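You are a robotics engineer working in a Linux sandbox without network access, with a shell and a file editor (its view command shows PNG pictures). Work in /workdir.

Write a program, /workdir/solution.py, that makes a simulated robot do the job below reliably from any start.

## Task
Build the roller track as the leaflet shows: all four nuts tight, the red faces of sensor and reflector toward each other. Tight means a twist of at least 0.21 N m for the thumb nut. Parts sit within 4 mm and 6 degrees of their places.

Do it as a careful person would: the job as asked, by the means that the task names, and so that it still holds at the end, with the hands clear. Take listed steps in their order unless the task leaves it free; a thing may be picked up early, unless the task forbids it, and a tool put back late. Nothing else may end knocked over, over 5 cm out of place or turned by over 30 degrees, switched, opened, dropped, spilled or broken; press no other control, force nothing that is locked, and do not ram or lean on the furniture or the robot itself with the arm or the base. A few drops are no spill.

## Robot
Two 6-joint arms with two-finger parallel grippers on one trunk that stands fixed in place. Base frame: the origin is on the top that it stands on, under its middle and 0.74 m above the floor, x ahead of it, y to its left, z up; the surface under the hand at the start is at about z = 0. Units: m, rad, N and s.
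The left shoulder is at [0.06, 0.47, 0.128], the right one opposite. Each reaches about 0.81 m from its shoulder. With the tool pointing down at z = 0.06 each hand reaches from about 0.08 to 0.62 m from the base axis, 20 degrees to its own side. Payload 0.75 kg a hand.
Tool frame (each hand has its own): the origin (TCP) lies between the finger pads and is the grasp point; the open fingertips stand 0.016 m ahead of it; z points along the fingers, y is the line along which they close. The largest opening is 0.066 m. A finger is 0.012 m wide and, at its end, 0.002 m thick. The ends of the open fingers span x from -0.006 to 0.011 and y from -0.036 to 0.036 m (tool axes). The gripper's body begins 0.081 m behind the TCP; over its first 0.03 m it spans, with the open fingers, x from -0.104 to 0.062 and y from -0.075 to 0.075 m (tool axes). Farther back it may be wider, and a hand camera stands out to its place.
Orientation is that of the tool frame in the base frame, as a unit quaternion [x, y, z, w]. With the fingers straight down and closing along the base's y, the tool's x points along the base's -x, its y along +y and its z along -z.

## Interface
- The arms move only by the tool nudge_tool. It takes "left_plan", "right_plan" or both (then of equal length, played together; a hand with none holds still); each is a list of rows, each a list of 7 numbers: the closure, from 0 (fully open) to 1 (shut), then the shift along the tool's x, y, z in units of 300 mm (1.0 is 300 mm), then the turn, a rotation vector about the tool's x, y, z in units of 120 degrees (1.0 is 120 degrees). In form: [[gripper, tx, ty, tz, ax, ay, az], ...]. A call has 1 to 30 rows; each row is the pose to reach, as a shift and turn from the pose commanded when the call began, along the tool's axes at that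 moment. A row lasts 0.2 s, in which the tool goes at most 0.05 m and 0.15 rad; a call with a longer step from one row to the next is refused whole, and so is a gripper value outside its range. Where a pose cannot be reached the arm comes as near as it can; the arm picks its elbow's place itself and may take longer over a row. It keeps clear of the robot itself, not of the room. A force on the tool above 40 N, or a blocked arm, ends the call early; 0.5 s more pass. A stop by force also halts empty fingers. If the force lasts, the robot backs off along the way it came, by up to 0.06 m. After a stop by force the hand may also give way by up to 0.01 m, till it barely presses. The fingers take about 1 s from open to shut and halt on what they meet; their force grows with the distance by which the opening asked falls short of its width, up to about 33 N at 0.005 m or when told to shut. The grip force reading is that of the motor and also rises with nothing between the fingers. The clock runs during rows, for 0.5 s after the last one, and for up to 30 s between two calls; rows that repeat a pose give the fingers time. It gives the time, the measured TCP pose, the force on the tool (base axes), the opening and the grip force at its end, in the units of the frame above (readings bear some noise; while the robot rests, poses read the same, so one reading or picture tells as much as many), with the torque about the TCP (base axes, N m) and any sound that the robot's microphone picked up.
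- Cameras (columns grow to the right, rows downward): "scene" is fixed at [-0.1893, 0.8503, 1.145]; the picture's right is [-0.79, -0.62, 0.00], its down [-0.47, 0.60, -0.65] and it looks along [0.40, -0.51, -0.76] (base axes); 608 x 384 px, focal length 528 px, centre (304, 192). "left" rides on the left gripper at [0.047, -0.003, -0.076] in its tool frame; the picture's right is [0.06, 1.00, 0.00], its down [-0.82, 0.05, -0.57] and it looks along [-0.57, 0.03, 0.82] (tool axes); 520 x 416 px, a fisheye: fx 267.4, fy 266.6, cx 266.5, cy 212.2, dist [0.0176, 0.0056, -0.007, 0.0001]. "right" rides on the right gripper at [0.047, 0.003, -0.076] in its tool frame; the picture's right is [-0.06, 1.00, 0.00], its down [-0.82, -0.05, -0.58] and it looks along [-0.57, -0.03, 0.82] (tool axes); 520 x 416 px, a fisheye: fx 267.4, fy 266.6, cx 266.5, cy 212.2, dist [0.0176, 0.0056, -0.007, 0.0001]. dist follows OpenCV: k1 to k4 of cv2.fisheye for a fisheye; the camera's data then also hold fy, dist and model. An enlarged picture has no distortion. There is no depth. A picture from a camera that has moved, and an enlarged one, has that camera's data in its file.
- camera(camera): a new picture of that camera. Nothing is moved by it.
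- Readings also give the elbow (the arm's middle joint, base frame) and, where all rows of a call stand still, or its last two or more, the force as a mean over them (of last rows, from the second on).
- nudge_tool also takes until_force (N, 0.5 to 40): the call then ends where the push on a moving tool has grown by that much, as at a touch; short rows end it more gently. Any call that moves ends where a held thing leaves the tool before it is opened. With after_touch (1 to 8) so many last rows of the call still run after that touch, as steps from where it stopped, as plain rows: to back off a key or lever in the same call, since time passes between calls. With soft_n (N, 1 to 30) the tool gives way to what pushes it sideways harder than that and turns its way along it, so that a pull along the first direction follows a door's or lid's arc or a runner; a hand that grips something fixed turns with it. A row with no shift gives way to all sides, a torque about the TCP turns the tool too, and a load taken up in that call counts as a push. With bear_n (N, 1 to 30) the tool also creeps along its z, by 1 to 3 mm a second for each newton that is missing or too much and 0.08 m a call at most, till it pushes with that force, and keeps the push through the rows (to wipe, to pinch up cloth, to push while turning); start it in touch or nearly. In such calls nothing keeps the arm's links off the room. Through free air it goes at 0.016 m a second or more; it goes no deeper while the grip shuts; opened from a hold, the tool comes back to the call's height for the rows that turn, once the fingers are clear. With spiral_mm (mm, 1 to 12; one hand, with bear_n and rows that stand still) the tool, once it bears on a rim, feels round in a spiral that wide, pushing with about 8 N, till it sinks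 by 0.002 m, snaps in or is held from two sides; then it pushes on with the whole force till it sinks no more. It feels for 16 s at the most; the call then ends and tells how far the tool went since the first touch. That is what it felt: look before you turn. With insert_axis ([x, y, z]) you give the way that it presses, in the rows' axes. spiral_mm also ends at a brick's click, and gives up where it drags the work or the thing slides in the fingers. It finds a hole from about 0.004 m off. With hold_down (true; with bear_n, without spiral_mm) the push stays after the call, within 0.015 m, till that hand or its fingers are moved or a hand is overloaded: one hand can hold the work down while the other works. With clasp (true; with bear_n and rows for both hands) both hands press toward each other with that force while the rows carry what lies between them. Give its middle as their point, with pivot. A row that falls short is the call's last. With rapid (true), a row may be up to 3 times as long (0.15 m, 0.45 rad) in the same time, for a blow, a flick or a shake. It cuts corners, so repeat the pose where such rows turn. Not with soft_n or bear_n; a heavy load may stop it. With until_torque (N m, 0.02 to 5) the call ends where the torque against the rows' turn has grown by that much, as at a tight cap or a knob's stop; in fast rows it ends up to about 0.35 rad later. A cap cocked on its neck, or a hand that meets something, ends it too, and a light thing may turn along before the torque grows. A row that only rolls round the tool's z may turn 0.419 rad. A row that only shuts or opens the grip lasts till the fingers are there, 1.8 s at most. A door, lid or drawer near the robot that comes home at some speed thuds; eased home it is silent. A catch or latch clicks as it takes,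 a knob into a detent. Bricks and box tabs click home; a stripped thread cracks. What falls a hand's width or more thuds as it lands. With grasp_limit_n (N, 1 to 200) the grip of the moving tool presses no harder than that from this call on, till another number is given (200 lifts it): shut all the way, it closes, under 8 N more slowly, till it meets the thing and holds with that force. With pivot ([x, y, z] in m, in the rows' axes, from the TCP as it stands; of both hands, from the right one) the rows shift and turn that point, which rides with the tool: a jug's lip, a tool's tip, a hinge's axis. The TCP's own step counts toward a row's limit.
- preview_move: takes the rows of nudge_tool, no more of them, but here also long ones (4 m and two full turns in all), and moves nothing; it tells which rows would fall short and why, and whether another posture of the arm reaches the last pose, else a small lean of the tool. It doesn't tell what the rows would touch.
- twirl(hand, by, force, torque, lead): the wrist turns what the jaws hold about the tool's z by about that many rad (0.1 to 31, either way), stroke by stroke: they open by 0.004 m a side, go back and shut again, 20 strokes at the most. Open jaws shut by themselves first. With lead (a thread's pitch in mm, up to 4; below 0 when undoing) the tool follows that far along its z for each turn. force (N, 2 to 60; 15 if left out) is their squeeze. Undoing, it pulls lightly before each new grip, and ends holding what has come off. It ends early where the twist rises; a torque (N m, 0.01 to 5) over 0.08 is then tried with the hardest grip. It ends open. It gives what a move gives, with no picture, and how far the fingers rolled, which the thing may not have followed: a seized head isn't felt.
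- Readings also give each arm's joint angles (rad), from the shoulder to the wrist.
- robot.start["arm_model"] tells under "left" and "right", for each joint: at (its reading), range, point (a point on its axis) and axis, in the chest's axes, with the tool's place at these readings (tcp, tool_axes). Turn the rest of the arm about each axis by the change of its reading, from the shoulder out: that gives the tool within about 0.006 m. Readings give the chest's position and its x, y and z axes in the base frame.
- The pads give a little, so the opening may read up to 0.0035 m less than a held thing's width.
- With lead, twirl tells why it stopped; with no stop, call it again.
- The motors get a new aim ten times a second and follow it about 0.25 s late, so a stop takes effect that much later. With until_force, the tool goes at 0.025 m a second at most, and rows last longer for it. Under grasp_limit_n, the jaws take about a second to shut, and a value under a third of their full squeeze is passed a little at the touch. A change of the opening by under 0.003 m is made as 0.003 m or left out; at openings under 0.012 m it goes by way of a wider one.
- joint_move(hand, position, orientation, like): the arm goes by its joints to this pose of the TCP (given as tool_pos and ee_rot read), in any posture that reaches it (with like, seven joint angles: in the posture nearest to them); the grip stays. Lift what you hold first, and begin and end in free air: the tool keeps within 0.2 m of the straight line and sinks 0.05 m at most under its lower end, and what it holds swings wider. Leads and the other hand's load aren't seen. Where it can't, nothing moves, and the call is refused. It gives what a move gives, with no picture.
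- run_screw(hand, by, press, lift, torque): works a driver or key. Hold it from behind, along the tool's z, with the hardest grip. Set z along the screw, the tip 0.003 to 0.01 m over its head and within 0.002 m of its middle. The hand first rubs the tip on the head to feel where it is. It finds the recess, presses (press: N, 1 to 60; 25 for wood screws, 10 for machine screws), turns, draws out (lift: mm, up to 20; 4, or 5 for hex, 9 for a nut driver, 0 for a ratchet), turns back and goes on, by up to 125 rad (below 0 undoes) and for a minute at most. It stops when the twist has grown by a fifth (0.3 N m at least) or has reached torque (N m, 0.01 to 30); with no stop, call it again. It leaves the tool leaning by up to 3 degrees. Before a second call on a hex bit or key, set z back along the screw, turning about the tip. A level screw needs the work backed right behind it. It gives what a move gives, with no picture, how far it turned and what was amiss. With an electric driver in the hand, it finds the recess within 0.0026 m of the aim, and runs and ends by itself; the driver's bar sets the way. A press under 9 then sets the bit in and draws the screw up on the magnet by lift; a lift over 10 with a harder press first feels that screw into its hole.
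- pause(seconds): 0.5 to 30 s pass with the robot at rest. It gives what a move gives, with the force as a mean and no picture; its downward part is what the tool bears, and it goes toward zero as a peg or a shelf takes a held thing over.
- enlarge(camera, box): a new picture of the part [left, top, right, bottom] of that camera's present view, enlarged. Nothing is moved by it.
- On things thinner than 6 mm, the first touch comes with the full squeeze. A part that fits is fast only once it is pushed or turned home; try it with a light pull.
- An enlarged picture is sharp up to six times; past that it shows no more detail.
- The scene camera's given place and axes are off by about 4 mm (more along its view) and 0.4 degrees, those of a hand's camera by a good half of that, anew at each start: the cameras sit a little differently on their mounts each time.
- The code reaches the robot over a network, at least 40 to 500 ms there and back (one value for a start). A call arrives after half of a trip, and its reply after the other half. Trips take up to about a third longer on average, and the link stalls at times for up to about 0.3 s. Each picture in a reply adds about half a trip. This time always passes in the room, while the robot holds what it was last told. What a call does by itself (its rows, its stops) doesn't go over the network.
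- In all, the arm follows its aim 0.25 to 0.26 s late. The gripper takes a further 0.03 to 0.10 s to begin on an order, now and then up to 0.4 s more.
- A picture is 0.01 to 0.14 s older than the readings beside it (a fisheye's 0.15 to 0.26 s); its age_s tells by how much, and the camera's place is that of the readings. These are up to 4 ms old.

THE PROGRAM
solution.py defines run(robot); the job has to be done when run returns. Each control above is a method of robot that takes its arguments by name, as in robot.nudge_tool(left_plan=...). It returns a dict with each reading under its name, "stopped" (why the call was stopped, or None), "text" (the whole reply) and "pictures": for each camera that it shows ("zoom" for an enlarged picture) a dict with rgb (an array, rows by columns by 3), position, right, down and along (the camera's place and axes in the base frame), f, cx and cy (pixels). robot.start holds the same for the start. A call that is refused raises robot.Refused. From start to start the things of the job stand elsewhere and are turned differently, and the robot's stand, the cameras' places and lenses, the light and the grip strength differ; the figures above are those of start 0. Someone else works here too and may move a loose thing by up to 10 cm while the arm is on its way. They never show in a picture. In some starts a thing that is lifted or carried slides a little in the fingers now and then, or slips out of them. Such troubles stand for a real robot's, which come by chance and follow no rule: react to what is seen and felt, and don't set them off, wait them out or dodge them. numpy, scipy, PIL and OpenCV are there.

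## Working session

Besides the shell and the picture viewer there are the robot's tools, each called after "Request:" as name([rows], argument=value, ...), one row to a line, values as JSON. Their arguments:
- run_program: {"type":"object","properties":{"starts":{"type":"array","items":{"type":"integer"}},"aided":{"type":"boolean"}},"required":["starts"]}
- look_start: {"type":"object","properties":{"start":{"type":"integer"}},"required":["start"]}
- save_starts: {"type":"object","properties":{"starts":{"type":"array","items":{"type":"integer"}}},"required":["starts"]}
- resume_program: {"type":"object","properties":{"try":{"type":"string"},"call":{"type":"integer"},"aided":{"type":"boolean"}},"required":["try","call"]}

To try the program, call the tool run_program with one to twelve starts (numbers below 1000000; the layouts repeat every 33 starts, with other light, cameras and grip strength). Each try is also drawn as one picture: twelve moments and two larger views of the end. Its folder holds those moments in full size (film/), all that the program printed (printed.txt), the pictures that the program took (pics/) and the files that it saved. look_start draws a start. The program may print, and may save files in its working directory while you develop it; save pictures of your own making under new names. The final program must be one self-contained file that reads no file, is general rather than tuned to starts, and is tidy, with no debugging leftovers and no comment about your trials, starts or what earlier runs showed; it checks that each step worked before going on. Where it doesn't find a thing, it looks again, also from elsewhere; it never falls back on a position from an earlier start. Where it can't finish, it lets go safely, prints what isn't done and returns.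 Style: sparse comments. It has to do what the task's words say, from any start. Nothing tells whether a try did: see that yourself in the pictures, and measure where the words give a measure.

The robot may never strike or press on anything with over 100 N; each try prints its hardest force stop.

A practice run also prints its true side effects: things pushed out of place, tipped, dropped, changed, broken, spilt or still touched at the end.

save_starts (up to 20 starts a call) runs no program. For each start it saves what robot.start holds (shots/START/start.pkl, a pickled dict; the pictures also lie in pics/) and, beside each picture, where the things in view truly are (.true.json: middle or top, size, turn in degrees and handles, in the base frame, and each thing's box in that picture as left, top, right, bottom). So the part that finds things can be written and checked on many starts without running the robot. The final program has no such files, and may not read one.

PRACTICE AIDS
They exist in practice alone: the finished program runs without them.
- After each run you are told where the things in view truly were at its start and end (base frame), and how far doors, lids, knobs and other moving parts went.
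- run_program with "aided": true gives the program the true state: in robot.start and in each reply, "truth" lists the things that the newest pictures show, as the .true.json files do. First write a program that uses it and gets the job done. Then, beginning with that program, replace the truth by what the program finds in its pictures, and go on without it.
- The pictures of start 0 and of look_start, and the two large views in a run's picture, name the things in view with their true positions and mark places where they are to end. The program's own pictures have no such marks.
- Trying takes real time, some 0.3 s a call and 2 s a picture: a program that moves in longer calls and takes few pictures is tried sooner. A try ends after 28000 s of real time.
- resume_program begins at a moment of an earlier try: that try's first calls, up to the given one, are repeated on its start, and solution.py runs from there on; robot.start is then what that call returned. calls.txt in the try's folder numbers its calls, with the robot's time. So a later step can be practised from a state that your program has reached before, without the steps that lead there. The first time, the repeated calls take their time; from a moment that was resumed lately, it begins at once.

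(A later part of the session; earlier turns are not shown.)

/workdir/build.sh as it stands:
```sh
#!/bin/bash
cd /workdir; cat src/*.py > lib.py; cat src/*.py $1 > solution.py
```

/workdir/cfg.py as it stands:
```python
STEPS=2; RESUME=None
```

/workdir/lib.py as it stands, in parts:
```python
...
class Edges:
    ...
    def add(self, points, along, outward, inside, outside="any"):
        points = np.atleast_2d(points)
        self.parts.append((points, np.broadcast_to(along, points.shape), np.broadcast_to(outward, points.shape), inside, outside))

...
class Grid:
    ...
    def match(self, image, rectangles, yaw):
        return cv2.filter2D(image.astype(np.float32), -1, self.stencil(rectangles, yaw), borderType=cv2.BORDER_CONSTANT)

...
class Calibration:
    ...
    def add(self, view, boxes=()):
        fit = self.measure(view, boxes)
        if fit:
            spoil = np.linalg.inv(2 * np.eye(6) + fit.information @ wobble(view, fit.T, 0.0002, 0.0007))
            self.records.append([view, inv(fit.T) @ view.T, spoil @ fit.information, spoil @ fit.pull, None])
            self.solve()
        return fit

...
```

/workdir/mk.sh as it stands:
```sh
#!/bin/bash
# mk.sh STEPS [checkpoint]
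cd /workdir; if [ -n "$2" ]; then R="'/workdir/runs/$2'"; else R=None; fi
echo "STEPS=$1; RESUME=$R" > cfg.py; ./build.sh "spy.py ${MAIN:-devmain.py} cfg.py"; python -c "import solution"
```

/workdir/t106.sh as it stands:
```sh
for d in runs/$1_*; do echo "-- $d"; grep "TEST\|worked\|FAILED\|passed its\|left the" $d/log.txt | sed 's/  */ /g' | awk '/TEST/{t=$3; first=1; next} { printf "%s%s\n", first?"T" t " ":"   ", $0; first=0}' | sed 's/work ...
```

```bash
cd /workdir; bash t106.sh 041
```

```text
-- runs/041_start33
T2 199  [0.2 0.2 5.4 0.2 0.6 4.2] [-3.6 5.7 10.1]
   201  [0.2 0.3 5.2 0.2 0.5 4.1] [ 1.8 -3.3 8.8]
   203  [-0.8 -0.5 -0.8 -0.8 -0.5 -0.6] [ 2.7 -6. 0.3]
T3 211  [ 0.2 -3.3 4.9 0.4 0. -5.6] [ 2.4 -2.8 2.8]
   213  [-1. -1. 3.7 -1. -0.7 0.1] [-6.3 15.4 -7.3]
   215  [-1.1 -1. 1.7 -1.1 -0.9 2. ] [-6.2 15.9 -8.1]
T5 239  [-0.2 -0.3 -6.9 0. 2.3 4. ] [ 1.1 -2. 2.7]
   241  [-0.3 -0.4 -6.6 -0. 0.1 4.8] [ 8.5 -21.1 -3.3]
   243  [-0.8 -0.5 -6.6 -0.5 -1.9 6. ] [ 6.5 -14.7 -6.8]
   245  [-0.8 -0.7 -6. -0.4 -0.6 7. ] [-7.7 12.3 -8.5]
   247  [-1. -0.2 -5. -0.7 1.8 8.2] [-1.8 3.4 -3.2]
   249  [-1. 0.2 -5.1 -0.6 1.9 8.2] [ 4.3 -6.1 -6.6]
   251  [-0.9 -0.3 -4.6 -0.5 1.3 8.9] [ 4.6 -9.7 -6.1]
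   253  [-0.2 -1. -5.4 0.1 0.4 7. ] [ 9.8 -18.3 -2.8]
   255  [-0.6 0.1 -0.6 -0.6 0.2 0.2] [ 9.1 -19.4 -3.3]
-- runs/041_start36
   63 FAILED the nut is not where it should be
-- runs/041_start38
T3 149  [ 0.2 -3.4 4.8 0.3 -0.7 -1.1] [ 1. -0.6 2.9]
   151  [-0.1 -2.9 4.5 0.1 -0.3 -3. ] [-2.2 -2.8 -0.4]
   153  [-0. -3. 4.2 0.1 -0.5 -3.4] [13.9 6.1 -3.1]
   155  [-0.9 0.3 3. -0.7 0.2 -5.8] [15.3 8.6 -7.3]
T2 235 ! nudge_tool stopped in row 3 (left hand): the force on the tool passed i
T5 256 ! nudge_tool stopped in row 4 (left hand): the force on the tool passed i
-- runs/041_start44
T2 107 ! nudge_tool stopped in row 2 (left hand): the force on the tool passed i
   109  [-1.1 -0.7 0.2 -1. 1.8 5.7] [ 1.1 -1.4 0.1]
   111  [ -1.3 -0.1 -10.6 -1. 0.7 1.5] [ 13.9 -13.6 -3.6]
T3 118 ! nudge_tool stopped in row 2 (left hand): the force on the tool passed i
T4 123 ! nudge_tool stopped in row 4 (left hand): the force on the tool passed i
   124  [ -0.8 -1.2 -12.7 -0.6 -0.9 -3.5] [-3.9 3.8 -2.7]
T5 127 ! nudge_tool stopped in row 3 (left hand): the force on the tool passed i
   128  [ 11.1 -0.4 -17.1 11.2 -0.6 -8.3] [-12.4 10.4 -4.7]
T6 131 ! nudge_tool stopped in row 3 (left hand): the force on the tool passed i
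   132  [ 7.2 -0.8 -20. 7.4 -0.9 -11. ] [ 1.2 -1.5 -2.1]
Tplain 135 ! nudge_tool stopped in row 3 (left hand): the force on the tool pass
   136  [ 7.3 -1.2 -24.2 7.4 -0.3 -16.9] [-2.2 2.9 -3. ]
   144  [ 6.5 1.8 8.4 6.5 -0.6 9.8] [ 11.9 -15.1 3.2]
   145 ! nudge_tool stopped in row 4 (left hand): the force on the tool passed i
   146  [ -1.7 -0.5 -42.7 -1.6 -0.5 -36.3] [-3.2 4.2 1.9]
   154  [-0.4 0.8 10. -0.4 0.6 8.9] [-1.9 6.5 6.8]
   156  [-0.4 0.7 1.7 -0.4 0.4 0.9] [ 1.3 3.8 12.7]
-- runs/041_start45
   63 ! nudge_tool stopped in row 4 (right hand): the held thing left the tool; 
   63 FAILED the right arm was stopped: stopped in row 4 (right hand): the held 
```

```bash
cd /workdir; ./mk.sh 1; cp solution.py sol_042.py
```

```text
(no output)
```

Request:
run_program(starts=[39,40,48,49,50,51,52,53,54,55,56,57])

```text
start 39: the program ran to its end; ended at 2574 s after 1187 calls; force stops 0; side effects: none; picture: runs/042_start39/film.png
truly, at the start (base frame, m): slotted rail middle [0.355, 0.154, 0.02], turned 0.0 degrees; guide strip middle [0.402, 0.242, 0.008], turned 1.0 degrees; slotted rail middle [0.444, 0.203, 0.02], turned -179.0 degrees; guide strip middle [0.372, 0.287, 0.008], turned -1.0 degrees; plain roller middle [0.3, -0.452, 0.024], turned -93.0 degrees; plain roller middle [0.232, -0.615, 0.014], turned 82.0 degrees; plain roller middle [0.595, -0.376, 0.014], turned -87.0 degrees; brake roller middle [0.305, -0.356, 0.024], turned -93.0 degrees; plain roller middle [0.302, -0.404, 0.024], turned -93.0 degrees; light sensor middle [0.497, 0.369, 0.038], turned -102.0 degrees; reflector middle [0.403, 0.378, 0.038], turned -139.0 degrees; end stop middle [0.316, 0.356, 0.031], turned 71.0 degrees; thumb nut middle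 [0.607, -0.47, 0.009], turned -127.0 degrees; thumb nut middle [0.477, -0.222, 0.009], turned -97.0 degrees; thumb nut middle [0.529, -0.507, 0.009], turned 78.0 degrees; thumb nut middle [0.507, -0.441, 0.009], turned -5.0 degrees
truly, at the end (base frame, m): slotted rail middle [0.262, -0.053, 0.032], turned -90.0 degrees; guide strip middle [0.262, -0.053, 0.06], turned -90.0 degrees; slotted rail middle [0.438, -0.052, 0.032], turned 90.0 degrees; guide strip middle [0.438, -0.053, 0.06], turned 90.0 degrees; plain roller middle [0.348, -0.004, 0.042], turned -90.0 degrees; plain roller middle [0.35, 0.043, 0.042], turned 90.0 degrees; plain roller middle [0.35, -0.149, 0.042], turned -90.0 degrees; brake roller middle [0.349, -0.1, 0.042], turned 90.0 degrees; plain roller middle [0.348, -0.052, 0.042], turned -90.0 degrees; light sensor middle [0.438, -0.23, 0.05], turned -90.0 degrees; reflector middle [0.262, -0.23, 0.05], turned -90.0 degrees; end stop middle [0.35, -0.259, 0.043], turned -90.0 degrees; thumb nut middle [0.262, 0.073, 0.077], turned -48.0 degrees; thumb nut middle [0.262, -0.177, 0.077], turned 134.0 degrees; thumb nut middle [0.438, -0.178, 0.077], turned 62.0 degrees; thumb nut middle [0.438, 0.072, 0.077], turned 106.0 degrees
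[] 1
calls 1187 pics 211 t 2573.5 real 2445 cpu 187

start 40: the program ran to its end; ended at 2511 s after 1117 calls; force stops 0; side effects: none; picture: runs/042_start40/film.png
truly, at the start (base frame, m): slotted rail middle [0.346, 0.017, 0.02], turned -3.0 degrees; guide strip middle [0.377, 0.144, 0.008], turned 5.0 degrees; slotted rail middle [0.273, 0.087, 0.02], turned 3.0 degrees; guide strip middle [0.352, 0.226, 0.008], turned 4.0 degrees; plain roller middle [0.327, -0.555, 0.024], turned -93.0 degrees; plain roller middle [0.617, -0.621, 0.014], turned 16.0 degrees; plain roller middle [0.288, -0.183, 0.026], turned -133.0 degrees; brake roller middle [0.332, -0.459, 0.024], turned -93.0 degrees; plain roller middle [0.329, -0.507, 0.024], turned -93.0 degrees; light sensor middle [0.476, -0.124, 0.038], turned 141.0 degrees; reflector middle [0.637, 0.086, 0.038], turned -22.0 degrees; end stop middle [0.122, 0.261, 0.031], turned -17.0 degrees; thumb nut middle [0.486, -0.632, 0.009], turned -41.0 degrees; thumb nut middle [0.131, -0.295, 0.009], turned -83.0 degrees; thumb nut middle [0.508, -0.701, 0.009], turned -5.0 degrees; thumb nut middle [0.473, -0.526, 0.009], turned -80.0 degrees
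truly, at the end (base frame, m): slotted rail middle [0.438, -0.152, 0.032], turned 90.0 degrees; guide strip middle [0.262, -0.153, 0.06], turned -90.0 degrees; slotted rail middle [0.262, -0.153, 0.032], turned -90.0 degrees; guide strip middle [0.438, -0.153, 0.06], turned 90.0 degrees; plain roller middle [0.348, -0.056, 0.042], turned -90.0 degrees; plain roller middle [0.349, -0.248, 0.042], turned 90.0 degrees; plain roller middle [0.348, -0.153, 0.042], turned 90.0 degrees; brake roller middle [0.351, -0.2, 0.042], turned 90.0 degrees; plain roller middle [0.35, -0.104, 0.042], turned 90.0 degrees; light sensor middle [0.438, -0.33, 0.05], turned -89.0 degrees; reflector middle [0.262, -0.33, 0.05], turned -90.0 degrees; end stop middle [0.35, -0.359, 0.043], turned -90.0 degrees; thumb nut middle [0.438, -0.278, 0.077], turned -77.0 degrees; thumb nut middle [0.262, -0.277, 0.077], turned -46.0 degrees; thumb nut middle [0.262, -0.027, 0.077], turned 43.0 degrees; thumb nut middle [0.438, -0.028, 0.077], turned 16.0 degrees
[] 2
calls 1117 pics 202 t 2510.8 real 2434 cpu 173

start 48: the program ran to its end; ended at 2398 s after 1101 calls; force stops 0; side effects: none; picture: runs/042_start48/film.png
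truly, at the start (base frame, m): slotted rail middle [0.327, 0.233, 0.02], turned 2.0 degrees; guide strip middle [0.34, 0.333, 0.008], turned 0.0 degrees; slotted rail middle [0.317, 0.291, 0.02], turned 3.0 degrees; guide strip middle [0.328, 0.393, 0.008], turned 3.0 degrees; plain roller middle [0.286, -0.37, 0.024], turned -101.0 degrees; plain roller middle [0.277, -0.417, 0.024], turned -101.0 degrees; plain roller middle [0.45, 0.081, 0.026], turned -32.0 degrees; brake roller middle [0.305, -0.542, 0.014], turned -83.0 degrees; plain roller middle [0.294, -0.322, 0.024], turned -101.0 degrees; light sensor middle [0.523, 0.547, 0.038], turned 154.0 degrees; reflector middle [0.531, 0.471, 0.038], turned -60.0 degrees; end stop middle [0.275, 0.477, 0.031], turned -119.0 degrees; thumb nut middle [0.474, -0.115, 0.009], turned -5.0 degrees; thumb nut middle [0.537, -0.292, 0.009], turned -12.0 degrees; thumb nut middle [0.475, -0.47, 0.009], turned -125.0 degrees; thumb nut middle [0.595, -0.464, 0.009], turned -67.0 degrees
truly, at the end (base frame, m): slotted rail middle [0.438, 0.047, 0.032], turned 90.0 degrees; guide strip middle [0.438, 0.047, 0.06], turned 90.0 degrees; slotted rail middle [0.262, 0.047, 0.032], turned -90.0 degrees; guide strip middle [0.262, 0.047, 0.06], turned -90.0 degrees; plain roller middle [0.349, 0.095, 0.042], turned 90.0 degrees; plain roller middle [0.349, 0.048, 0.042], turned -90.0 degrees; plain roller middle [0.35, 0.143, 0.042], turned -90.0 degrees; brake roller middle [0.35, -0.001, 0.042], turned 90.0 degrees; plain roller middle [0.351, -0.049, 0.042], turned 90.0 degrees; light sensor middle [0.438, -0.131, 0.05], turned -90.0 degrees; reflector middle [0.262, -0.13, 0.05], turned -90.0 degrees; end stop middle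 [0.35, -0.159, 0.043], turned 90.0 degrees; thumb nut middle [0.438, 0.173, 0.077], turned -84.0 degrees; thumb nut middle [0.438, -0.077, 0.077], turned 47.0 degrees; thumb nut middle [0.262, 0.173, 0.077], turned 163.0 degrees; thumb nut middle [0.262, -0.077, 0.077], turned -18.0 degrees
[] 1
calls 1101 pics 210 t 2398.1 real 2356 cpu 172

start 49: the program ran to its end; ended at 2670 s after 1075 calls; force stops 0; side effects: none; picture: runs/042_start49/film.png
truly, at the start (base frame, m): slotted rail middle [0.307, 0.13, 0.02], turned -10.0 degrees; guide strip middle [0.322, 0.247, 0.008], turned 5.0 degrees; slotted rail middle [0.33, 0.197, 0.02], turned 0.0 degrees; guide strip middle [0.286, 0.303, 0.008], turned -3.0 degrees; plain roller middle [0.279, -0.461, 0.024], turned -78.0 degrees; plain roller middle [0.289, -0.508, 0.024], turned -78.0 degrees; plain roller middle [0.274, -0.186, 0.026], turned -43.0 degrees; brake roller middle [0.389, -0.621, 0.014], turned 68.0 degrees; plain roller middle [0.269, -0.414, 0.024], turned -78.0 degrees; light sensor middle [0.517, 0.193, 0.038], turned -180.0 degrees; reflector middle [0.462, 0.353, 0.038], turned -104.0 degrees; end stop middle [0.275, 0.373, 0.031], turned -69.0 degrees; thumb nut middle [0.423, -0.165, 0.009], turned -173.0 degrees; thumb nut middle [0.47, -0.359, 0.009], turned -175.0 degrees; thumb nut middle [0.469, -0.453, 0.009], turned -72.0 degrees; thumb nut middle [0.234, -0.599, 0.009], turned -103.0 degrees
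truly, at the end (base frame, m): slotted rail middle [0.388, -0.053, 0.032], turned 90.0 degrees; guide strip middle [0.388, -0.053, 0.06], turned 90.0 degrees; slotted rail middle [0.212, -0.053, 0.032], turned -90.0 degrees; guide strip middle [0.212, -0.052, 0.06], turned 90.0 degrees; plain roller middle [0.299, -0.148, 0.042], turned -90.0 degrees; plain roller middle [0.299, -0.005, 0.042], turned -90.0 degrees; plain roller middle [0.299, 0.044, 0.042], turned 89.0 degrees; brake roller middle [0.3, -0.101, 0.042], turned -90.0 degrees; plain roller middle [0.299, -0.052, 0.042], turned -90.0 degrees; light sensor middle [0.388, -0.23, 0.05], turned -90.0 degrees; reflector middle [0.212, -0.231, 0.05], turned -90.0 degrees; end stop middle [0.3, -0.259, 0.043], turned -90.0 degrees; thumb nut middle [0.388, 0.073, 0.077], turned -104.0 degrees; thumb nut middle [0.212, 0.073, 0.077], turned -77.0 degrees; thumb nut middle [0.388, -0.178, 0.077], turned -46.0 degrees; thumb nut middle [0.212, -0.177, 0.077], turned -77.0 degrees
[] 1
calls 1075 pics 216 t 2669.7 real 2411 cpu 142

start 50: the program ran to its end; ended at 2406 s after 1263 calls; force stops 0; side effects: none; picture: runs/042_start50/film.png
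truly, at the start (base frame, m): slotted rail middle [0.346, 0.266, 0.02], turned 0.0 degrees; guide strip middle [0.345, 0.391, 0.008], turned 2.0 degrees; slotted rail middle [0.49, 0.33, 0.02], turned 9.0 degrees; guide strip middle [0.39, 0.45, 0.008], turned -2.0 degrees; plain roller middle [0.323, -0.318, 0.024], turned -89.0 degrees; plain roller middle [0.323, -0.366, 0.024], turned -89.0 degrees; plain roller middle [0.322, 0.049, 0.026], turned -122.0 degrees; brake roller middle [0.409, -0.457, 0.014], turned 93.0 degrees; plain roller middle [0.357, -0.208, 0.02], turned -28.0 degrees; light sensor middle [0.615, 0.403, 0.038], turned 82.0 degrees; reflector middle [0.625, 0.468, 0.038], turned 10.0 degrees; end stop middle [0.437, 0.53, 0.031], turned 47.0 degrees; thumb nut middle [0.481, -0.251, 0.009], turned -155.0 degrees; thumb nut middle [0.476, 0.152, 0.009], turned 162.0 degrees; thumb nut middle [0.561, -0.297, 0.009], turned -76.0 degrees; roller cradle middle [0.322, -0.27, 0.014], turned -89.0 degrees
truly, at the end (base frame, m): slotted rail middle [0.262, 0.097, 0.032], turned -90.0 degrees; guide strip middle [0.438, 0.097, 0.06], turned 90.0 degrees; slotted rail middle [0.438, 0.097, 0.032], turned 90.0 degrees; guide strip middle [0.262, 0.097, 0.06], turned 90.0 degrees; plain roller middle [0.349, 0.002, 0.042], turned -90.0 degrees; plain roller middle [0.35, 0.097, 0.042], turned 90.0 degrees; plain roller middle [0.35, 0.146, 0.042], turned -90.0 degrees; brake roller middle [0.35, 0.049, 0.042], turned 90.0 degrees; plain roller middle [0.35, 0.193, 0.042], turned -90.0 degrees; light sensor middle [0.438, -0.08, 0.05], turned -90.0 degrees; reflector middle [0.262, -0.081, 0.05], turned -90.0 degrees; end stop middle [0.35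, -0.109, 0.043], turned -90.0 degrees; thumb nut middle [0.262, 0.223, 0.077], turned 165.0 degrees; thumb nut middle [0.262, -0.027, 0.077], turned -75.0 degrees; thumb nut middle [0.438, -0.028, 0.077], turned -112.0 degrees; lip balm tub middle [0.284, 0.628, 0.042], turned -99.0 degrees
[] 0
calls 1263 pics 245 t 2406.1 real 2427 cpu 171

start 51: the program ran to its end; ended at 2715 s after 1190 calls; force stops 0; side effects: none; picture: runs/042_start51/film.png
truly, at the start (base frame, m): slotted rail middle [0.255, 0.177, 0.02], turned 5.0 degrees; guide strip middle [0.356, 0.305, 0.008], turned -3.0 degrees; slotted rail middle [0.304, 0.248, 0.02], turned -6.0 degrees; guide strip middle [0.33, 0.351, 0.008], turned 0.0 degrees; plain roller middle [0.277, -0.581, 0.014], turned -94.0 degrees; plain roller middle [0.279, -0.473, 0.024], turned -90.0 degrees; plain roller middle [0.312, -0.124, 0.026], turned -74.0 degrees; brake roller middle [0.278, -0.329, 0.024], turned -90.0 degrees; plain roller middle [0.278, -0.377, 0.024], turned -90.0 degrees; light sensor middle [0.62, 0.38, 0.038], turned -143.0 degrees; reflector middle [0.537, 0.255, 0.038], turned 37.0 degrees; end stop middle [0.374, 0.427, 0.031], turned 16.0 degrees; thumb nut middle [0.424, 0.044, 0.009], turned 166.0 degrees; thumb nut middle [0.427, -0.294, 0.009], turned 93.0 degrees; thumb nut middle [0.6, -0.394, 0.009], turned 11.0 degrees; thumb nut middle [0.457, -0.35, 0.009], turned -103.0 degrees
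truly, at the end (base frame, m): slotted rail middle [0.388, -0.003, 0.032], turned 90.0 degrees; guide strip middle [0.388, -0.003, 0.06], turned 90.0 degrees; slotted rail middle [0.212, -0.003, 0.032], turned 90.0 degrees; guide strip middle [0.212, -0.002, 0.06], turned -90.0 degrees; plain roller middle [0.301, -0.098, 0.042], turned 90.0 degrees; plain roller middle [0.299, 0.045, 0.042], turned -90.0 degrees; plain roller middle [0.3, 0.093, 0.042], turned -90.0 degrees; brake roller middle [0.299, -0.05, 0.042], turned -90.0 degrees; plain roller middle [0.298, -0.003, 0.042], turned -90.0 degrees; light sensor middle [0.388, -0.181, 0.05], turned -90.0 degrees; reflector middle [0.212, -0.18, 0.05], turned -91.0 degrees; end stop middle [0.3, -0.209, 0.043], turned -90.0 degrees; thumb nut middle [0.388, 0.123, 0.077], turned 161.0 degrees; thumb nut middle [0.388, -0.127, 0.077], turned 135.0 degrees; thumb nut middle [0.212, -0.127, 0.077], turned 55.0 degrees; thumb nut middle [0.212, 0.123, 0.077], turned 134.0 degrees
[] 1
calls 1190 pics 228 t 2714.9 real 2502 cpu 153

start 52: the program ran to its end; ended at 2638 s after 1269 calls; force stops 0; side effects: none; picture: runs/042_start52/film.png
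truly, at the start (base frame, m): slotted rail middle [0.352, 0.135, 0.02], turned 1.0 degrees; guide strip middle [0.418, 0.388, 0.008], turned 1.0 degrees; slotted rail middle [0.162, 0.245, 0.02], turned -27.0 degrees; guide strip middle [0.585, 0.314, 0.008], turned 170.0 degrees; plain roller middle [0.294, -0.461, 0.024], turned -92.0 degrees; plain roller middle [0.292, -0.509, 0.024], turned -92.0 degrees; plain roller middle [0.342, -0.184, 0.026], turned -126.0 degrees; brake roller middle [0.345, -0.616, 0.014], turned -122.0 degrees; plain roller middle [0.296, -0.413, 0.024], turned -92.0 degrees; light sensor middle [0.42, 0.203, 0.038], turned 81.0 degrees; reflector middle [0.641, 0.192, 0.038], turned 41.0 degrees; end stop middle [0.371, 0.295, 0.031], turned -112.0 degrees; thumb nut middle [0.439, -0.42, 0.009], turned 149.0 degrees; thumb nut middle [0.492, -0.616, 0.009], turned 137.0 degrees; thumb nut middle [0.66, -0.378, 0.009], turned -31.0 degrees; thumb nut middle [0.567, -0.486, 0.009], turned 44.0 degrees
truly, at the end (base frame, m): slotted rail middle [0.438, -0.052, 0.032], turned -90.0 degrees; guide strip middle [0.262, -0.053, 0.06], turned -90.0 degrees; slotted rail middle [0.262, -0.053, 0.032], turned -90.0 degrees; guide strip middle [0.438, -0.052, 0.06], turned 90.0 degrees; plain roller middle [0.349, -0.149, 0.042], turned 90.0 degrees; plain roller middle [0.349, -0.052, 0.042], turned -90.0 degrees; plain roller middle [0.349, 0.044, 0.042], turned -90.0 degrees; brake roller middle [0.35, -0.1, 0.042], turned 90.0 degrees; plain roller middle [0.349, -0.004, 0.042], turned -90.0 degrees; light sensor middle [0.438, -0.23, 0.05], turned -90.0 degrees; reflector middle [0.262, -0.231, 0.05], turned -89.0 degrees; end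 stop middle [0.35, -0.259, 0.043], turned 90.0 degrees; thumb nut middle [0.438, 0.073, 0.077], turned 162.0 degrees; thumb nut middle [0.438, -0.177, 0.077], turned -77.0 degrees; thumb nut middle [0.262, -0.177, 0.077], turned -167.0 degrees; thumb nut middle [0.262, 0.073, 0.077], turned -108.0 degrees
[] 1
calls 1269 pics 233 t 2637.7 real 2641 cpu 222

start 53: the program ran to its end; ended at 2400 s after 1134 calls; force stops 0; side effects: none; picture: runs/042_start53/film.png
truly, at the start (base frame, m): slotted rail middle [0.37, 0.231, 0.02], turned -11.0 degrees; guide strip middle [0.613, 0.456, 0.008], turned 101.0 degrees; slotted rail middle [0.276, 0.332, 0.02], turned -166.0 degrees; guide strip middle [0.38, 0.401, 0.008], turned 0.0 degrees; plain roller middle [0.306, -0.352, 0.024], turned -97.0 degrees; plain roller middle [0.38, -0.043, 0.026], turned -61.0 degrees; plain roller middle [0.324, -0.21, 0.024], turned -97.0 degrees; brake roller middle [0.257, -0.515, 0.014], turned 74.0 degrees; plain roller middle [0.312, -0.305, 0.024], turned -97.0 degrees; light sensor middle [0.517, 0.477, 0.038], turned -24.0 degrees; reflector middle [0.393, 0.504, 0.038], turned -148.0 degrees; end stop middle [0.29, 0.452, 0.031], turned -81.0 degrees; thumb nut middle [0.469, -0.219, 0.009], turned 107.0 degrees; thumb nut middle [0.498, -0.316, 0.009], turned -162.0 degrees; thumb nut middle [0.675, -0.322, 0.009], turned 106.0 degrees; thumb nut middle [0.567, -0.365, 0.009], turned -29.0 degrees
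truly, at the end (base frame, m): slotted rail middle [0.262, 0.047, 0.032], turned -90.0 degrees; guide strip middle [0.262, 0.047, 0.06], turned 90.0 degrees; slotted rail middle [0.438, 0.047, 0.032], turned -90.0 degrees; guide strip middle [0.438, 0.047, 0.06], turned 90.0 degrees; plain roller middle [0.349, -0.048, 0.042], turned -90.0 degrees; plain roller middle [0.351, 0.143, 0.042], turned -90.0 degrees; plain roller middle [0.351, 0.095, 0.042], turned 90.0 degrees; brake roller middle [0.35, 0.0, 0.042], turned 90.0 degrees; plain roller middle [0.349, 0.047, 0.042], turned -90.0 degrees; light sensor middle [0.438, -0.13, 0.05], turned -90.0 degrees; reflector middle [0.262, -0.13, 0.05], turned -90.0 degrees; end stop middle [0.35, -0.159, 0.043], turned -90.0 degrees; thumb nut middle [0.438, 0.173, 0.077], turned 43.0 degrees; thumb nut middle [0.262, -0.077, 0.077], turned 134.0 degrees; thumb nut middle [0.438, -0.077, 0.077], turned 12.0 degrees; lip balm tub middle [0.284, 0.578, 0.042], turned -99.0 degrees
[] 0
calls 1134 pics 209 t 2399.5 real 2325 cpu 189

start 54: the program ran to its end; ended at 2501 s after 1167 calls; force stops 0; side effects: none; picture: runs/042_start54/film.png
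truly, at the start (base frame, m): slotted rail middle [0.594, 0.26, 0.02], turned 65.0 degrees; guide strip middle [0.24, 0.186, 0.008], turned 173.0 degrees; slotted rail middle [0.284, 0.045, 0.02], turned 29.0 degrees; guide strip middle [0.342, 0.311, 0.008], turned -178.0 degrees; plain roller middle [0.304, -0.289, 0.026], turned -149.0 degrees; plain roller middle [0.183, -0.659, 0.018], turned -88.0 degrees; plain roller middle [0.32, -0.465, 0.024], turned -114.0 degrees; brake roller middle [0.406, -0.167, 0.026], turned 4.0 degrees; plain roller middle [0.281, -0.553, 0.024], turned -114.0 degrees; light sensor middle [0.498, 0.096, 0.038], turned 4.0 degrees; reflector middle [0.457, 0.205, 0.038], turned 145.0 degrees; end stop middle [0.238, 0.25, 0.031], turned -77.0 degrees; thumb nut middle [0.466, -0.485, 0.009], turned 25.0 degrees; thumb nut middle [0.622, -0.516, 0.009], turned -52.0 degrees; thumb nut middle [0.557, -0.535, 0.009], turned -152.0 degrees; thumb nut middle [0.531, -0.649, 0.009], turned 158.0 degrees
truly, at the end (base frame, m): slotted rail middle [0.262, -0.153, 0.032], turned -90.0 degrees; guide strip middle [0.438, -0.153, 0.06], turned 90.0 degrees; slotted rail middle [0.438, -0.152, 0.032], turned 90.0 degrees; guide strip middle [0.262, -0.152, 0.06], turned 90.0 degrees; plain roller middle [0.35, -0.249, 0.042], turned 90.0 degrees; plain roller middle [0.35, -0.153, 0.042], turned -90.0 degrees; plain roller middle [0.349, -0.056, 0.042], turned -90.0 degrees; brake roller middle [0.35, -0.201, 0.042], turned -90.0 degrees; plain roller middle [0.35, -0.104, 0.042], turned 90.0 degrees; light sensor middle [0.438, -0.331, 0.05], turned -89.0 degrees; reflector middle [0.262, -0.331, 0.05], turned -90.0 degrees; end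 stop middle [0.35, -0.359, 0.043], turned -90.0 degrees; thumb nut middle [0.262, -0.278, 0.077], turned -47.0 degrees; thumb nut middle [0.438, -0.027, 0.077], turned -126.0 degrees; thumb nut middle [0.262, -0.028, 0.077], turned -105.0 degrees; small bulb carton middle [0.284, 0.442, 0.048], turned -92.0 degrees
[] 1
calls 1167 pics 220 t 2500.8 real 2544 cpu 195

start 55: the program ran to its end; ended at 2369 s after 1189 calls; force stops 0; side effects: none; picture: runs/042_start55/film.png
truly, at the start (base frame, m): slotted rail middle [0.372, 0.287, 0.02], turned 171.0 degrees; guide strip middle [0.381, 0.413, 0.008], turned -179.0 degrees; slotted rail middle [0.383, 0.358, 0.02], turned -4.0 degrees; guide strip middle [0.423, 0.462, 0.008], turned -4.0 degrees; plain roller middle [0.381, -0.246, 0.02], turned -5.0 degrees; plain roller middle [0.333, -0.374, 0.024], turned -90.0 degrees; plain roller middle [0.482, -0.093, 0.014], turned -3.0 degrees; brake roller middle [0.368, -0.462, 0.014], turned -73.0 degrees; plain roller middle [0.345, 0.037, 0.026], turned 108.0 degrees; light sensor middle [0.479, 0.211, 0.038], turned 129.0 degrees; reflector middle [0.168, 0.562, 0.038], turned -92.0 degrees; end stop middle [0.647, 0.52, 0.031], turned -59.0 degrees; thumb nut middle [0.562, -0.392, 0.009], turned -96.0 degrees; thumb nut middle [0.528, -0.327, 0.009], turned 53.0 degrees; thumb nut middle [0.197, -0.104, 0.009], turned 171.0 degrees; thumb nut middle [0.482, -0.235, 0.009], turned -21.0 degrees
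truly, at the end (base frame, m): slotted rail middle [0.438, 0.097, 0.032], turned -90.0 degrees; guide strip middle [0.262, 0.097, 0.06], turned 90.0 degrees; slotted rail middle [0.262, 0.097, 0.032], turned -90.0 degrees; guide strip middle [0.438, 0.097, 0.06], turned 90.0 degrees; plain roller middle [0.35, 0.097, 0.042], turned 90.0 degrees; plain roller middle [0.351, 0.144, 0.042], turned -90.0 degrees; plain roller middle [0.348, 0.001, 0.042], turned -90.0 degrees; brake roller middle [0.348, 0.049, 0.042], turned -90.0 degrees; plain roller middle [0.351, 0.193, 0.042], turned 90.0 degrees; light sensor middle [0.438, -0.081, 0.05], turned -89.0 degrees; reflector middle [0.262, -0.081, 0.05], turned -90.0 degrees; end stop middle [0.35, -0.11, 0.043], turned -90.0 degrees; thumb nut middle [0.262, -0.027, 0.077], turned -23.0 degrees; thumb nut middle [0.262, 0.223, 0.077], turned -35.0 degrees; thumb nut middle [0.438, 0.222, 0.077], turned -108.0 degrees; thumb nut middle [0.438, -0.028, 0.077], turned 67.0 degrees
[] 1
calls 1189 pics 212 t 2369.0 real 2367 cpu 196

start 56: the program ran to its end; ended at 2793 s after 1196 calls; force stops 0; side effects: none; picture: runs/042_start56/film.png
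truly, at the start (base frame, m): slotted rail middle [0.387, 0.16, 0.02], turned -1.0 degrees; guide strip middle [0.163, 0.254, 0.008], turned -161.0 degrees; slotted rail middle [0.455, 0.209, 0.02], turned 5.0 degrees; guide strip middle [0.524, 0.45, 0.008], turned 98.0 degrees; plain roller middle [0.333, -0.536, 0.02], turned 52.0 degrees; plain roller middle [0.557, -0.528, 0.014], turned -71.0 degrees; plain roller middle [0.318, -0.291, 0.024], turned -117.0 degrees; brake roller middle [0.345, -0.085, 0.026], turned 115.0 degrees; plain roller middle [0.333, -0.428, 0.024], turned -90.0 degrees; light sensor middle [0.446, 0.295, 0.038], turned -73.0 degrees; reflector middle [0.459, 0.357, 0.038], turned -85.0 degrees; end stop middle [0.337, 0.378, 0.031], turned 112.0 degrees; thumb nut middle [0.491, -0.431, 0.009], turned -37.0 degrees; thumb nut middle [0.482, -0.074, 0.009], turned 32.0 degrees; thumb nut middle [0.495, -0.265, 0.009], turned 99.0 degrees; thumb nut middle [0.555, -0.411, 0.009], turned 121.0 degrees
truly, at the end (base frame, m): slotted rail middle [0.438, -0.052, 0.032], turned -90.0 degrees; guide strip middle [0.262, -0.053, 0.06], turned -90.0 degrees; slotted rail middle [0.262, -0.053, 0.032], turned -90.0 degrees; guide strip middle [0.438, -0.052, 0.06], turned -90.0 degrees; plain roller middle [0.349, -0.148, 0.042], turned -90.0 degrees; plain roller middle [0.349, -0.052, 0.042], turned -90.0 degrees; plain roller middle [0.349, 0.043, 0.042], turned -90.0 degrees; brake roller middle [0.349, -0.101, 0.042], turned -90.0 degrees; plain roller middle [0.349, -0.004, 0.042], turned -90.0 degrees; light sensor middle [0.438, -0.23, 0.05], turned -90.0 degrees; reflector middle [0.262, -0.231, 0.05], turned -90.0 degrees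; end stop middle [0.35, -0.26, 0.043], turned 90.0 degrees; thumb nut middle [0.438, -0.177, 0.077], turned -44.0 degrees; thumb nut middle [0.438, 0.073, 0.077], turned 39.0 degrees; thumb nut middle [0.262, -0.177, 0.077], turned 13.0 degrees; thumb nut middle [0.262, 0.073, 0.077], turned 134.0 degrees
[] 2
calls 1196 pics 223 t 2792.6 real 2643 cpu 176

start 57: the program ran to its end; ended at 2612 s after 1240 calls; force stops 0; side effects: none; picture: runs/042_start57/film.png
truly, at the start (base frame, m): slotted rail middle [0.258, 0.214, 0.02], turned 20.0 degrees; guide strip middle [0.38, 0.349, 0.008], turned 0.0 degrees; slotted rail middle [0.341, 0.309, 0.02], turned 2.0 degrees; guide strip middle [0.341, 0.422, 0.008], turned 1.0 degrees; plain roller middle [0.134, -0.132, 0.014], turned -160.0 degrees; plain roller middle [0.291, -0.493, 0.018], turned -145.0 degrees; plain roller middle [0.309, -0.249, 0.024], turned -89.0 degrees; brake roller middle [0.31, -0.297, 0.024], turned -89.0 degrees; plain roller middle [0.346, -0.07, 0.026], turned -9.0 degrees; light sensor middle [0.58, 0.417, 0.038], turned -17.0 degrees; reflector middle [0.515, 0.571, 0.038], turned 168.0 degrees; end stop middle [0.35, 0.489, 0.031], turned -80.0 degrees; thumb nut middle [0.482, -0.039, 0.009], turned 147.0 degrees; thumb nut middle [0.495, -0.309, 0.009], turned -180.0 degrees; thumb nut middle [0.68, -0.266, 0.009], turned 129.0 degrees; thumb nut middle [0.659, -0.391, 0.009], turned -115.0 degrees
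truly, at the end (base frame, m): slotted rail middle [0.262, 0.047, 0.032], turned -90.0 degrees; guide strip middle [0.438, 0.047, 0.06], turned 90.0 degrees; slotted rail middle [0.438, 0.047, 0.032], turned 90.0 degrees; guide strip middle [0.262, 0.048, 0.06], turned -90.0 degrees; plain roller middle [0.35, 0.096, 0.042], turned -90.0 degrees; plain roller middle [0.35, -0.049, 0.042], turned 90.0 degrees; plain roller middle [0.348, 0.047, 0.042], turned 90.0 degrees; brake roller middle [0.35, -0.001, 0.042], turned -90.0 degrees; plain roller middle [0.35, 0.143, 0.042], turned 91.0 degrees; light sensor middle [0.438, -0.13, 0.05], turned -90.0 degrees; reflector middle [0.262, -0.131, 0.05], turned -90.0 degrees; end stop middle [0.35, -0.159, 0.043], turned -90.0 degrees; thumb nut middle [0.438, 0.173, 0.077], turned -163.0 degrees; thumb nut middle [0.438, -0.077, 0.077], turned -105.0 degrees; thumb nut middle [0.262, -0.077, 0.077], turned 74.0 degrees; thumb nut middle [0.262, 0.173, 0.077], turned 148.0 degrees
[] 2
calls 1240 pics 237 t 2612.4 real 2576 cpu 201
```

```bash
cd /workdir; for d in runs/042_*; do echo "$d: $(grep FAILED $d/log.txt | cut -c1-70 | tr '\n' ';') worked $(grep -c worked $d/log.txt) SLID $(grep -c SLID $d/log.txt) tries $(grep -c above $d/log.txt)"; done; grep -h "worked" runs/042_*/log.txt | cut -c1-75 | head -60
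```

```text
runs/042_start39: 564 FAILED the nut is not where it should be; worked 0 SLID 3 tries 24
runs/042_start40: 203 FAILED the roller is not where it should be;1032 FAILED the sensor can't be gripped as planned; worked 0 SLID 0 tries 17
runs/042_start48: 210 FAILED the roller is not where it should be; worked 0 SLID 6 tries 21
runs/042_start49: 78 FAILED the roller is not where it should be; worked 0 SLID 0 tries 22
runs/042_start50:  worked 12 SLID 3 tries 28
runs/042_start51: 276 FAILED the right arm was stopped: stopped in row 4 (right hand): t; worked 0 SLID 9 tries 27
runs/042_start52: 142 FAILED the rail is not where it should be; worked 7 SLID 2 tries 25
runs/042_start53:  worked 0 SLID 3 tries 19
runs/042_start54: 64 FAILED the brake roller is not where it should be; worked 4 SLID 5 tries 20
runs/042_start55: 224 FAILED the roller is not where it should be; worked 0 SLID 4 tries 20
runs/042_start56: 289 FAILED the brake roller is not where it should be;412 FAILED the strip is not where it should be; worked 0 SLID 3 tries 18
runs/042_start57: 187 FAILED the roller is not where it should be;604 FAILED the nut has slipped; worked 8 SLID 2 tries 24
141   worked [-0.2 -0.9  6.4 -0.2 -0.9  5.4] [ 2.8 -0.5 16.9]
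143   worked [0.4 0.7 3.  0.4 0.7 0.6] [ 0.2 -1.1  1. ]
413   worked [ 1.  -0.5  4.   1.  -0.6  5.1] [-1.   2.4 12.6]
415   worked [ 1.  -0.5  3.9  1.  -0.6  5.3] [-12.3  11.    3.2]
417   worked [ 1.1 -0.5  3.8  1.1 -0.6  5.3] [ 3.2  0.4 14.7]
419   worked [ 0.9 -0.5  3.8  0.9 -0.6  5.3] [ 2.9 -0.4 15.1]
421   worked [ 0.9 -0.5  3.9  0.9 -0.6  5.2] [ 1.7  1.1 13.8]
423   worked [ 0.8 -0.5  3.9  0.8 -0.7  5.2] [-8.8  9.2  8.1]
425   worked [ 1.  -0.4  3.8  1.  -0.6  5.1] [-0.6  4.5 11.7]
427   worked [ 0.8 -0.5  3.9  0.8 -0.6  5. ] [-6.3  8.2  7.5]
429   worked [ 0.7 -0.4  3.9  0.7 -0.6  5. ] [-5.8  9.2  8.7]
431   worked [ 0.6 -0.4  3.8  0.6 -0.6  5. ] [ 4.4  0.4 12.2]
117   worked [-0.2  0.9  5.9 -0.2  0.9  4.9] [ 5.4 -0.5 11.9]
119   worked [-0.1  0.8  5.8 -0.1  0.9  5. ] [1.  0.9 3. ]
121   worked [-0.2  0.9  5.9 -0.2  0.9  5. ] [ 7.5 -4.7  7.8]
123   worked [-0.2  0.8  5.8 -0.2  0.9  5. ] [ 5.7 -2.3  4.1]
125   worked [-0.1  0.7  5.8 -0.1  0.8  4.9] [12.6 -8.8  4.7]
127   worked [-0.3  0.7  5.8 -0.3  0.7  5. ] [ 2.7 -0.9  2.4]
129   worked [-1.3 -0.3  2.4 -1.3 -0.3  3.2] [-3.4  2.5 -2.4]
172   worked [0.8 0.1 4.5 0.8 0.2 4.5] [ 1.3 -2.  11. ]
174   worked [-0.3  0.   1.7 -0.3  0.   2.3] [  8.  -20.1  -4.3]
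176   worked [ 0.6  0.8 18.6  0.6  1.1 17.5] [-3.4 10.   3.1]
178   worked [0.8 1.  1.7 0.8 0.6 1.4] [0.8 0.3 1.3]
427   worked [0.9 0.3 7.4 1.  0.4 0.1] [-4.3  8.6 12.2]
429   worked [-0.2  0.3  4.8 -0.2  0.3  3.2] [-5.3  9.5  1.1]
431   worked [1.  0.3 4.6 1.  0.4 3.6] [-5.4 13.2  3.6]
433   worked [0.9 0.3 4.9 1.  0.3 3. ] [ 1.6 -1.7  9.4]
435   worked [0.8 0.3 6.8 0.9 0.  1.1] [ 4.  -5.3  9.8]
437   worked [ 0.3 -0.5  6.8  0.3 -0.5  0.2] [  8.4 -15.1  -0.2]
439   worked [ 0.1 -0.4  3.7  0.1 -0.5 -0. ] [ 3.2 -7.8  4.9]
441   worked [-0.2 -0.5  0.8 -0.2 -0.5  0.8] [-5.3 10.5 -1.3]
```

View /workdir/runs/042_start54/film.png

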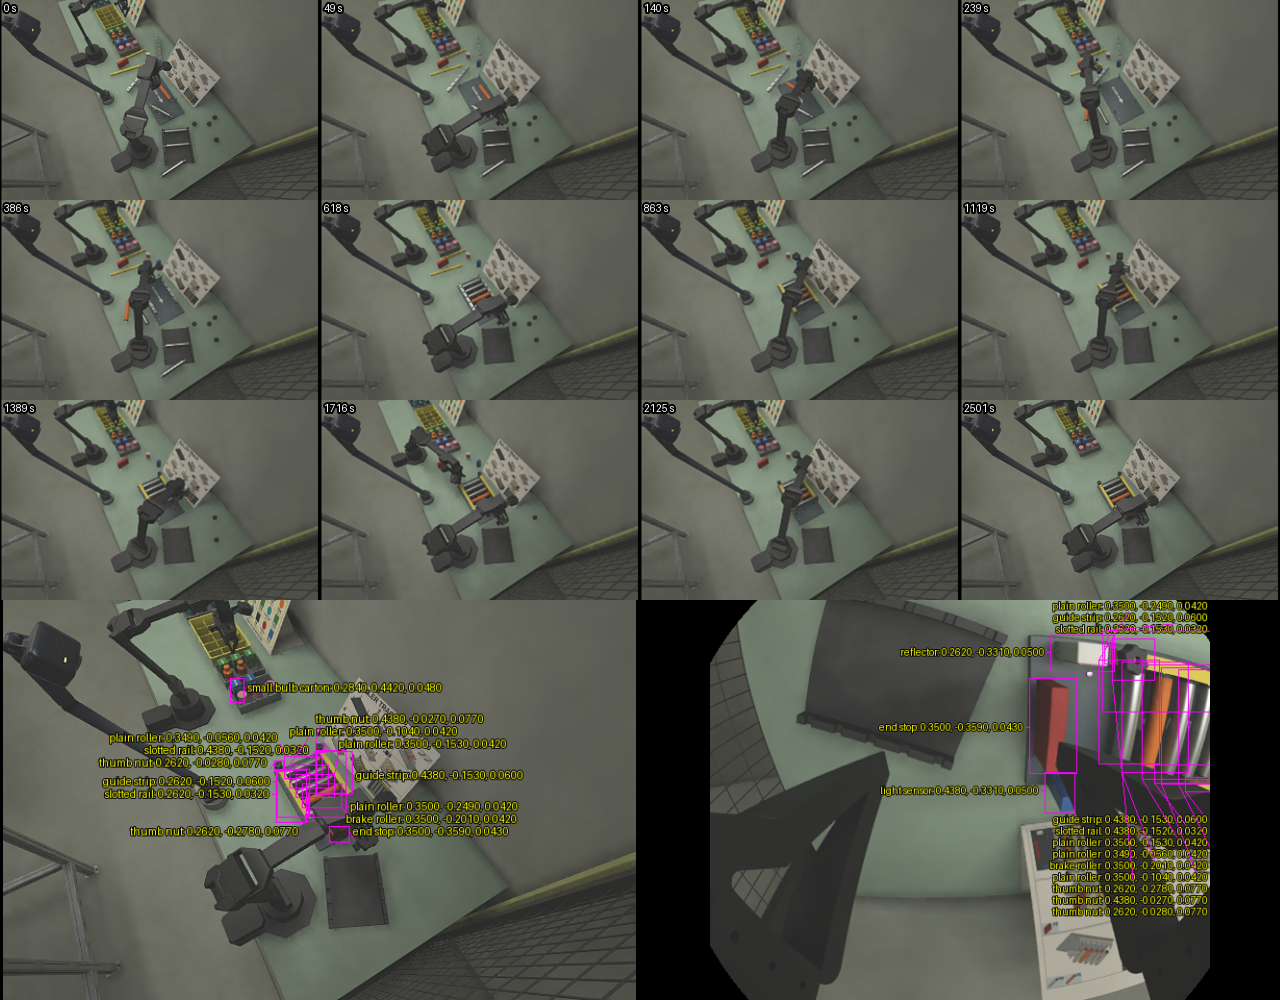

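```bash
cd /workdir; cat > t107.py <<'E'
import glob,re,pickle,numpy as np
for d in sorted(glob.glob('runs/03[2349]_start*')+glob.glob('runs/04[2-9]_start*')):
    if '033_start20' in d: continue
    try: L=[l.rstrip() for l in open(d+'/log.txt')]
    except: continue
    mv=None;grip=None;seen=set()
    for i,l in enumerate(L):
        m=re.match(r'(\d+) == (\w+) (.*)',l)
        if m: mv=m; grip=None
        m=re.match(r'(\d+) grip',l)
        if m: grip=int(m[1])
        if ('left the tool' in l or 'has slipped' in l) and grip and grip not in seen:
            seen.add(grip); n=int(l.split()[0])
            f=[x for x in L[i:i+60] if ' found ' in x or ' == ' in x][:1]
            print(d[5:],mv[3][:28],'calls after grip',n-grip,'|',f[0][:52] if f else '')
E
python t107.py
```

```text
032_start12 nut -> nut 2 0.9 tilt 16 calls after grip 77 | 631 == right nut -> [0.177 0.007] 2.5 tilt 0
032_start24 roller -> [0.093 0.094] 1.2  calls after grip 1 | 124 found roller 0 [ 0.371 -0.076  0.025] 0.74
032_start5 end stop -> [0.177 0.001] 2. calls after grip 1 | 977 found end stop 0 [0.48  0.278 0.031] 0.93
033_start11 strip -> far strip 1.0 tilt  calls after grip 2 | 334 found strip 0 [ 0.173 -0.024  0.007] 0.89
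033_start15 end stop -> end stop 0.0 til calls after grip 1 | 1112 found end stop 0 [ 0.177 -0.012  0.031] 0.87
034_start22 end stop -> [0.156 0.   ] 3. calls after grip 1 | 1058 found end stop 0 [0.636 0.522 0.032] 0.69
034_start22 end stop -> [0.156 0.   ] 3. calls after grip 1 | 1078 found end stop 0 [0.637 0.522 0.031] 0.75
034_start25 roller -> roller 5 0.4 tilt  calls after grip 4 | 318 found roller 0 [ 0.33  -0.301  0.013] 0.77
034_start30 end stop -> [0.177 0.002] 2. calls after grip 2 | 1224 found end stop 1 [0.367 0.434 0.01 ] 0.95
034_start31 rail -> far rail 0.7 tilt 16 calls after grip 1 | 101 found rail 0 [0.381 0.248 0.018] 0.79
034_start31 rail -> near rail 0.1 tilt 8 calls after grip 27 | 212 found rail 0 [0.26  0.049 0.031] 0.82
034_start31 nut -> nut 4 0.7 tilt 0 calls after grip 122 | 1038 == left end stop -> [ 0.156 -0.008] 2.5 tilt 0
034_start43 roller -> roller 1 3.1 tilt  calls after grip 1 | 180 found roller 0 [ 0.271 -0.499  0.022] 0.71
034_start6 strip -> near strip 0.8 tilt calls after grip 6 | 
039_start41 nut -> nut 4 1.7 tilt 16 calls after grip 123 | 923 == left end stop -> [ 0.156 -0.008] 2.5 tilt 0
042_start51 brake roller -> roller 4 0.4 calls after grip 1 | 290 found brake roller 0 [ 0.269 -0.331  0.028] 0.84
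042_start57 nut -> nut 2 0.6 tilt 8 calls after grip 37 | 709 == right nut -> [0.177 0.01 ] 4.3 tilt 16
```

```bash
cd /workdir; cat > t108.py <<'E'
import glob,re,collections
T=collections.defaultdict(list); F=collections.Counter(); CF=collections.defaultdict(list)
for d in sorted(glob.glob('runs/03[49]_start*')+glob.glob('runs/04[2-9]_start*')):
    if '039_start46' in d: continue
    L=[l.rstrip() for l in open(d+'/log.txt')]
    kind=None;n=0
    for l in L+['0 == a b -> c']:
        m=re.match(r'(\d+) == (\w+) (.*) -> (.)',l)
        if m:
            if kind and n: T[kind].append(n)
            kind=m[3];n=0
        n+='above' in l
        m=re.match(r'\d+ FAILED (.*)',l)
        if m: F[re.sub(r'the (left |right )?(brake roller|roller|nut|rail|strip|end stop|sensor|reflector|arm)','X',m[1])[:44]]+=1
        m=re.match(r'\d+ confirm (.*) (\d+) ([\d.]+) ([\d.]+) (\w+)',l)
        if m: CF[m[1]].append(max(float(m[3]),float(m[4])))
for k,v in T.items(): print(k,sorted(collections.Counter(v).items()))
print(F)
for k,v in CF.items(): print(k,len(v),sorted(v)[:8])
E
python t108.py
```

```text
rail [(1, 39), (2, 21), (3, 8), (4, 3), (8, 1)]
roller [(1, 132), (2, 5), (3, 1), (5, 1)]
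brake roller [(1, 31), (2, 3), (4, 1)]
strip [(1, 39), (2, 8), (3, 11), (4, 5), (5, 3), (6, 1)]
nut [(1, 74), (2, 41), (3, 8), (4, 1), (5, 7), (6, 1), (8, 1)]
end stop [(1, 20), (2, 13)]
sensor [(1, 25), (2, 7), (3, 1)]
reflector [(1, 24), (2, 10)]
Counter({'X is not where it should be': 15, "X can't be got at": 7, 'a strip was not in sight': 6, 'X was stopped: stopped in row 4 (left hand):': 4, 'X fell short': 2, 'X has slipped': 2, 'X was stopped: stopped in row 4 (right hand)': 2, 'X was stopped: stopped in row 8 (right hand)': 1, 'X was stopped: stopped in row 1 (left hand):': 1, 'X was stopped: stopped in row 3 (right hand)': 1, 'X was stopped: stopped in row 6 (left hand):': 1, "a pose is out of X's reach": 1, 'X was stopped: stopped in row 7 (right hand)': 1, 'X faces the wrong way': 1, "X can't be gripped as planned": 1})
rail 70 [0.72, 0.78, 0.8, 0.81, 0.82, 0.82, 0.83, 0.83]
roller 139 [0.41, 0.42, 0.42, 0.43, 0.44, 0.44, 0.44, 0.45]
brake roller 35 [0.85, 0.87, 0.88, 0.91, 0.92, 0.93, 0.93, 0.93]
strip 67 [0.91, 0.91, 0.91, 0.91, 0.92, 0.92, 0.92, 0.93]
nut 170 [0.53, 0.54, 0.56, 0.62, 0.63, 0.63, 0.65, 0.65]
end stop 56 [0.62, 0.63, 0.63, 0.63, 0.64, 0.64, 0.65, 0.66]
sensor 56 [0.39, 0.44, 0.44, 0.49, 0.59, 0.61, 0.61, 0.61]
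reflector 34 [0.69, 0.74, 0.8, 0.82, 0.82, 0.85, 0.85, 0.85]
```

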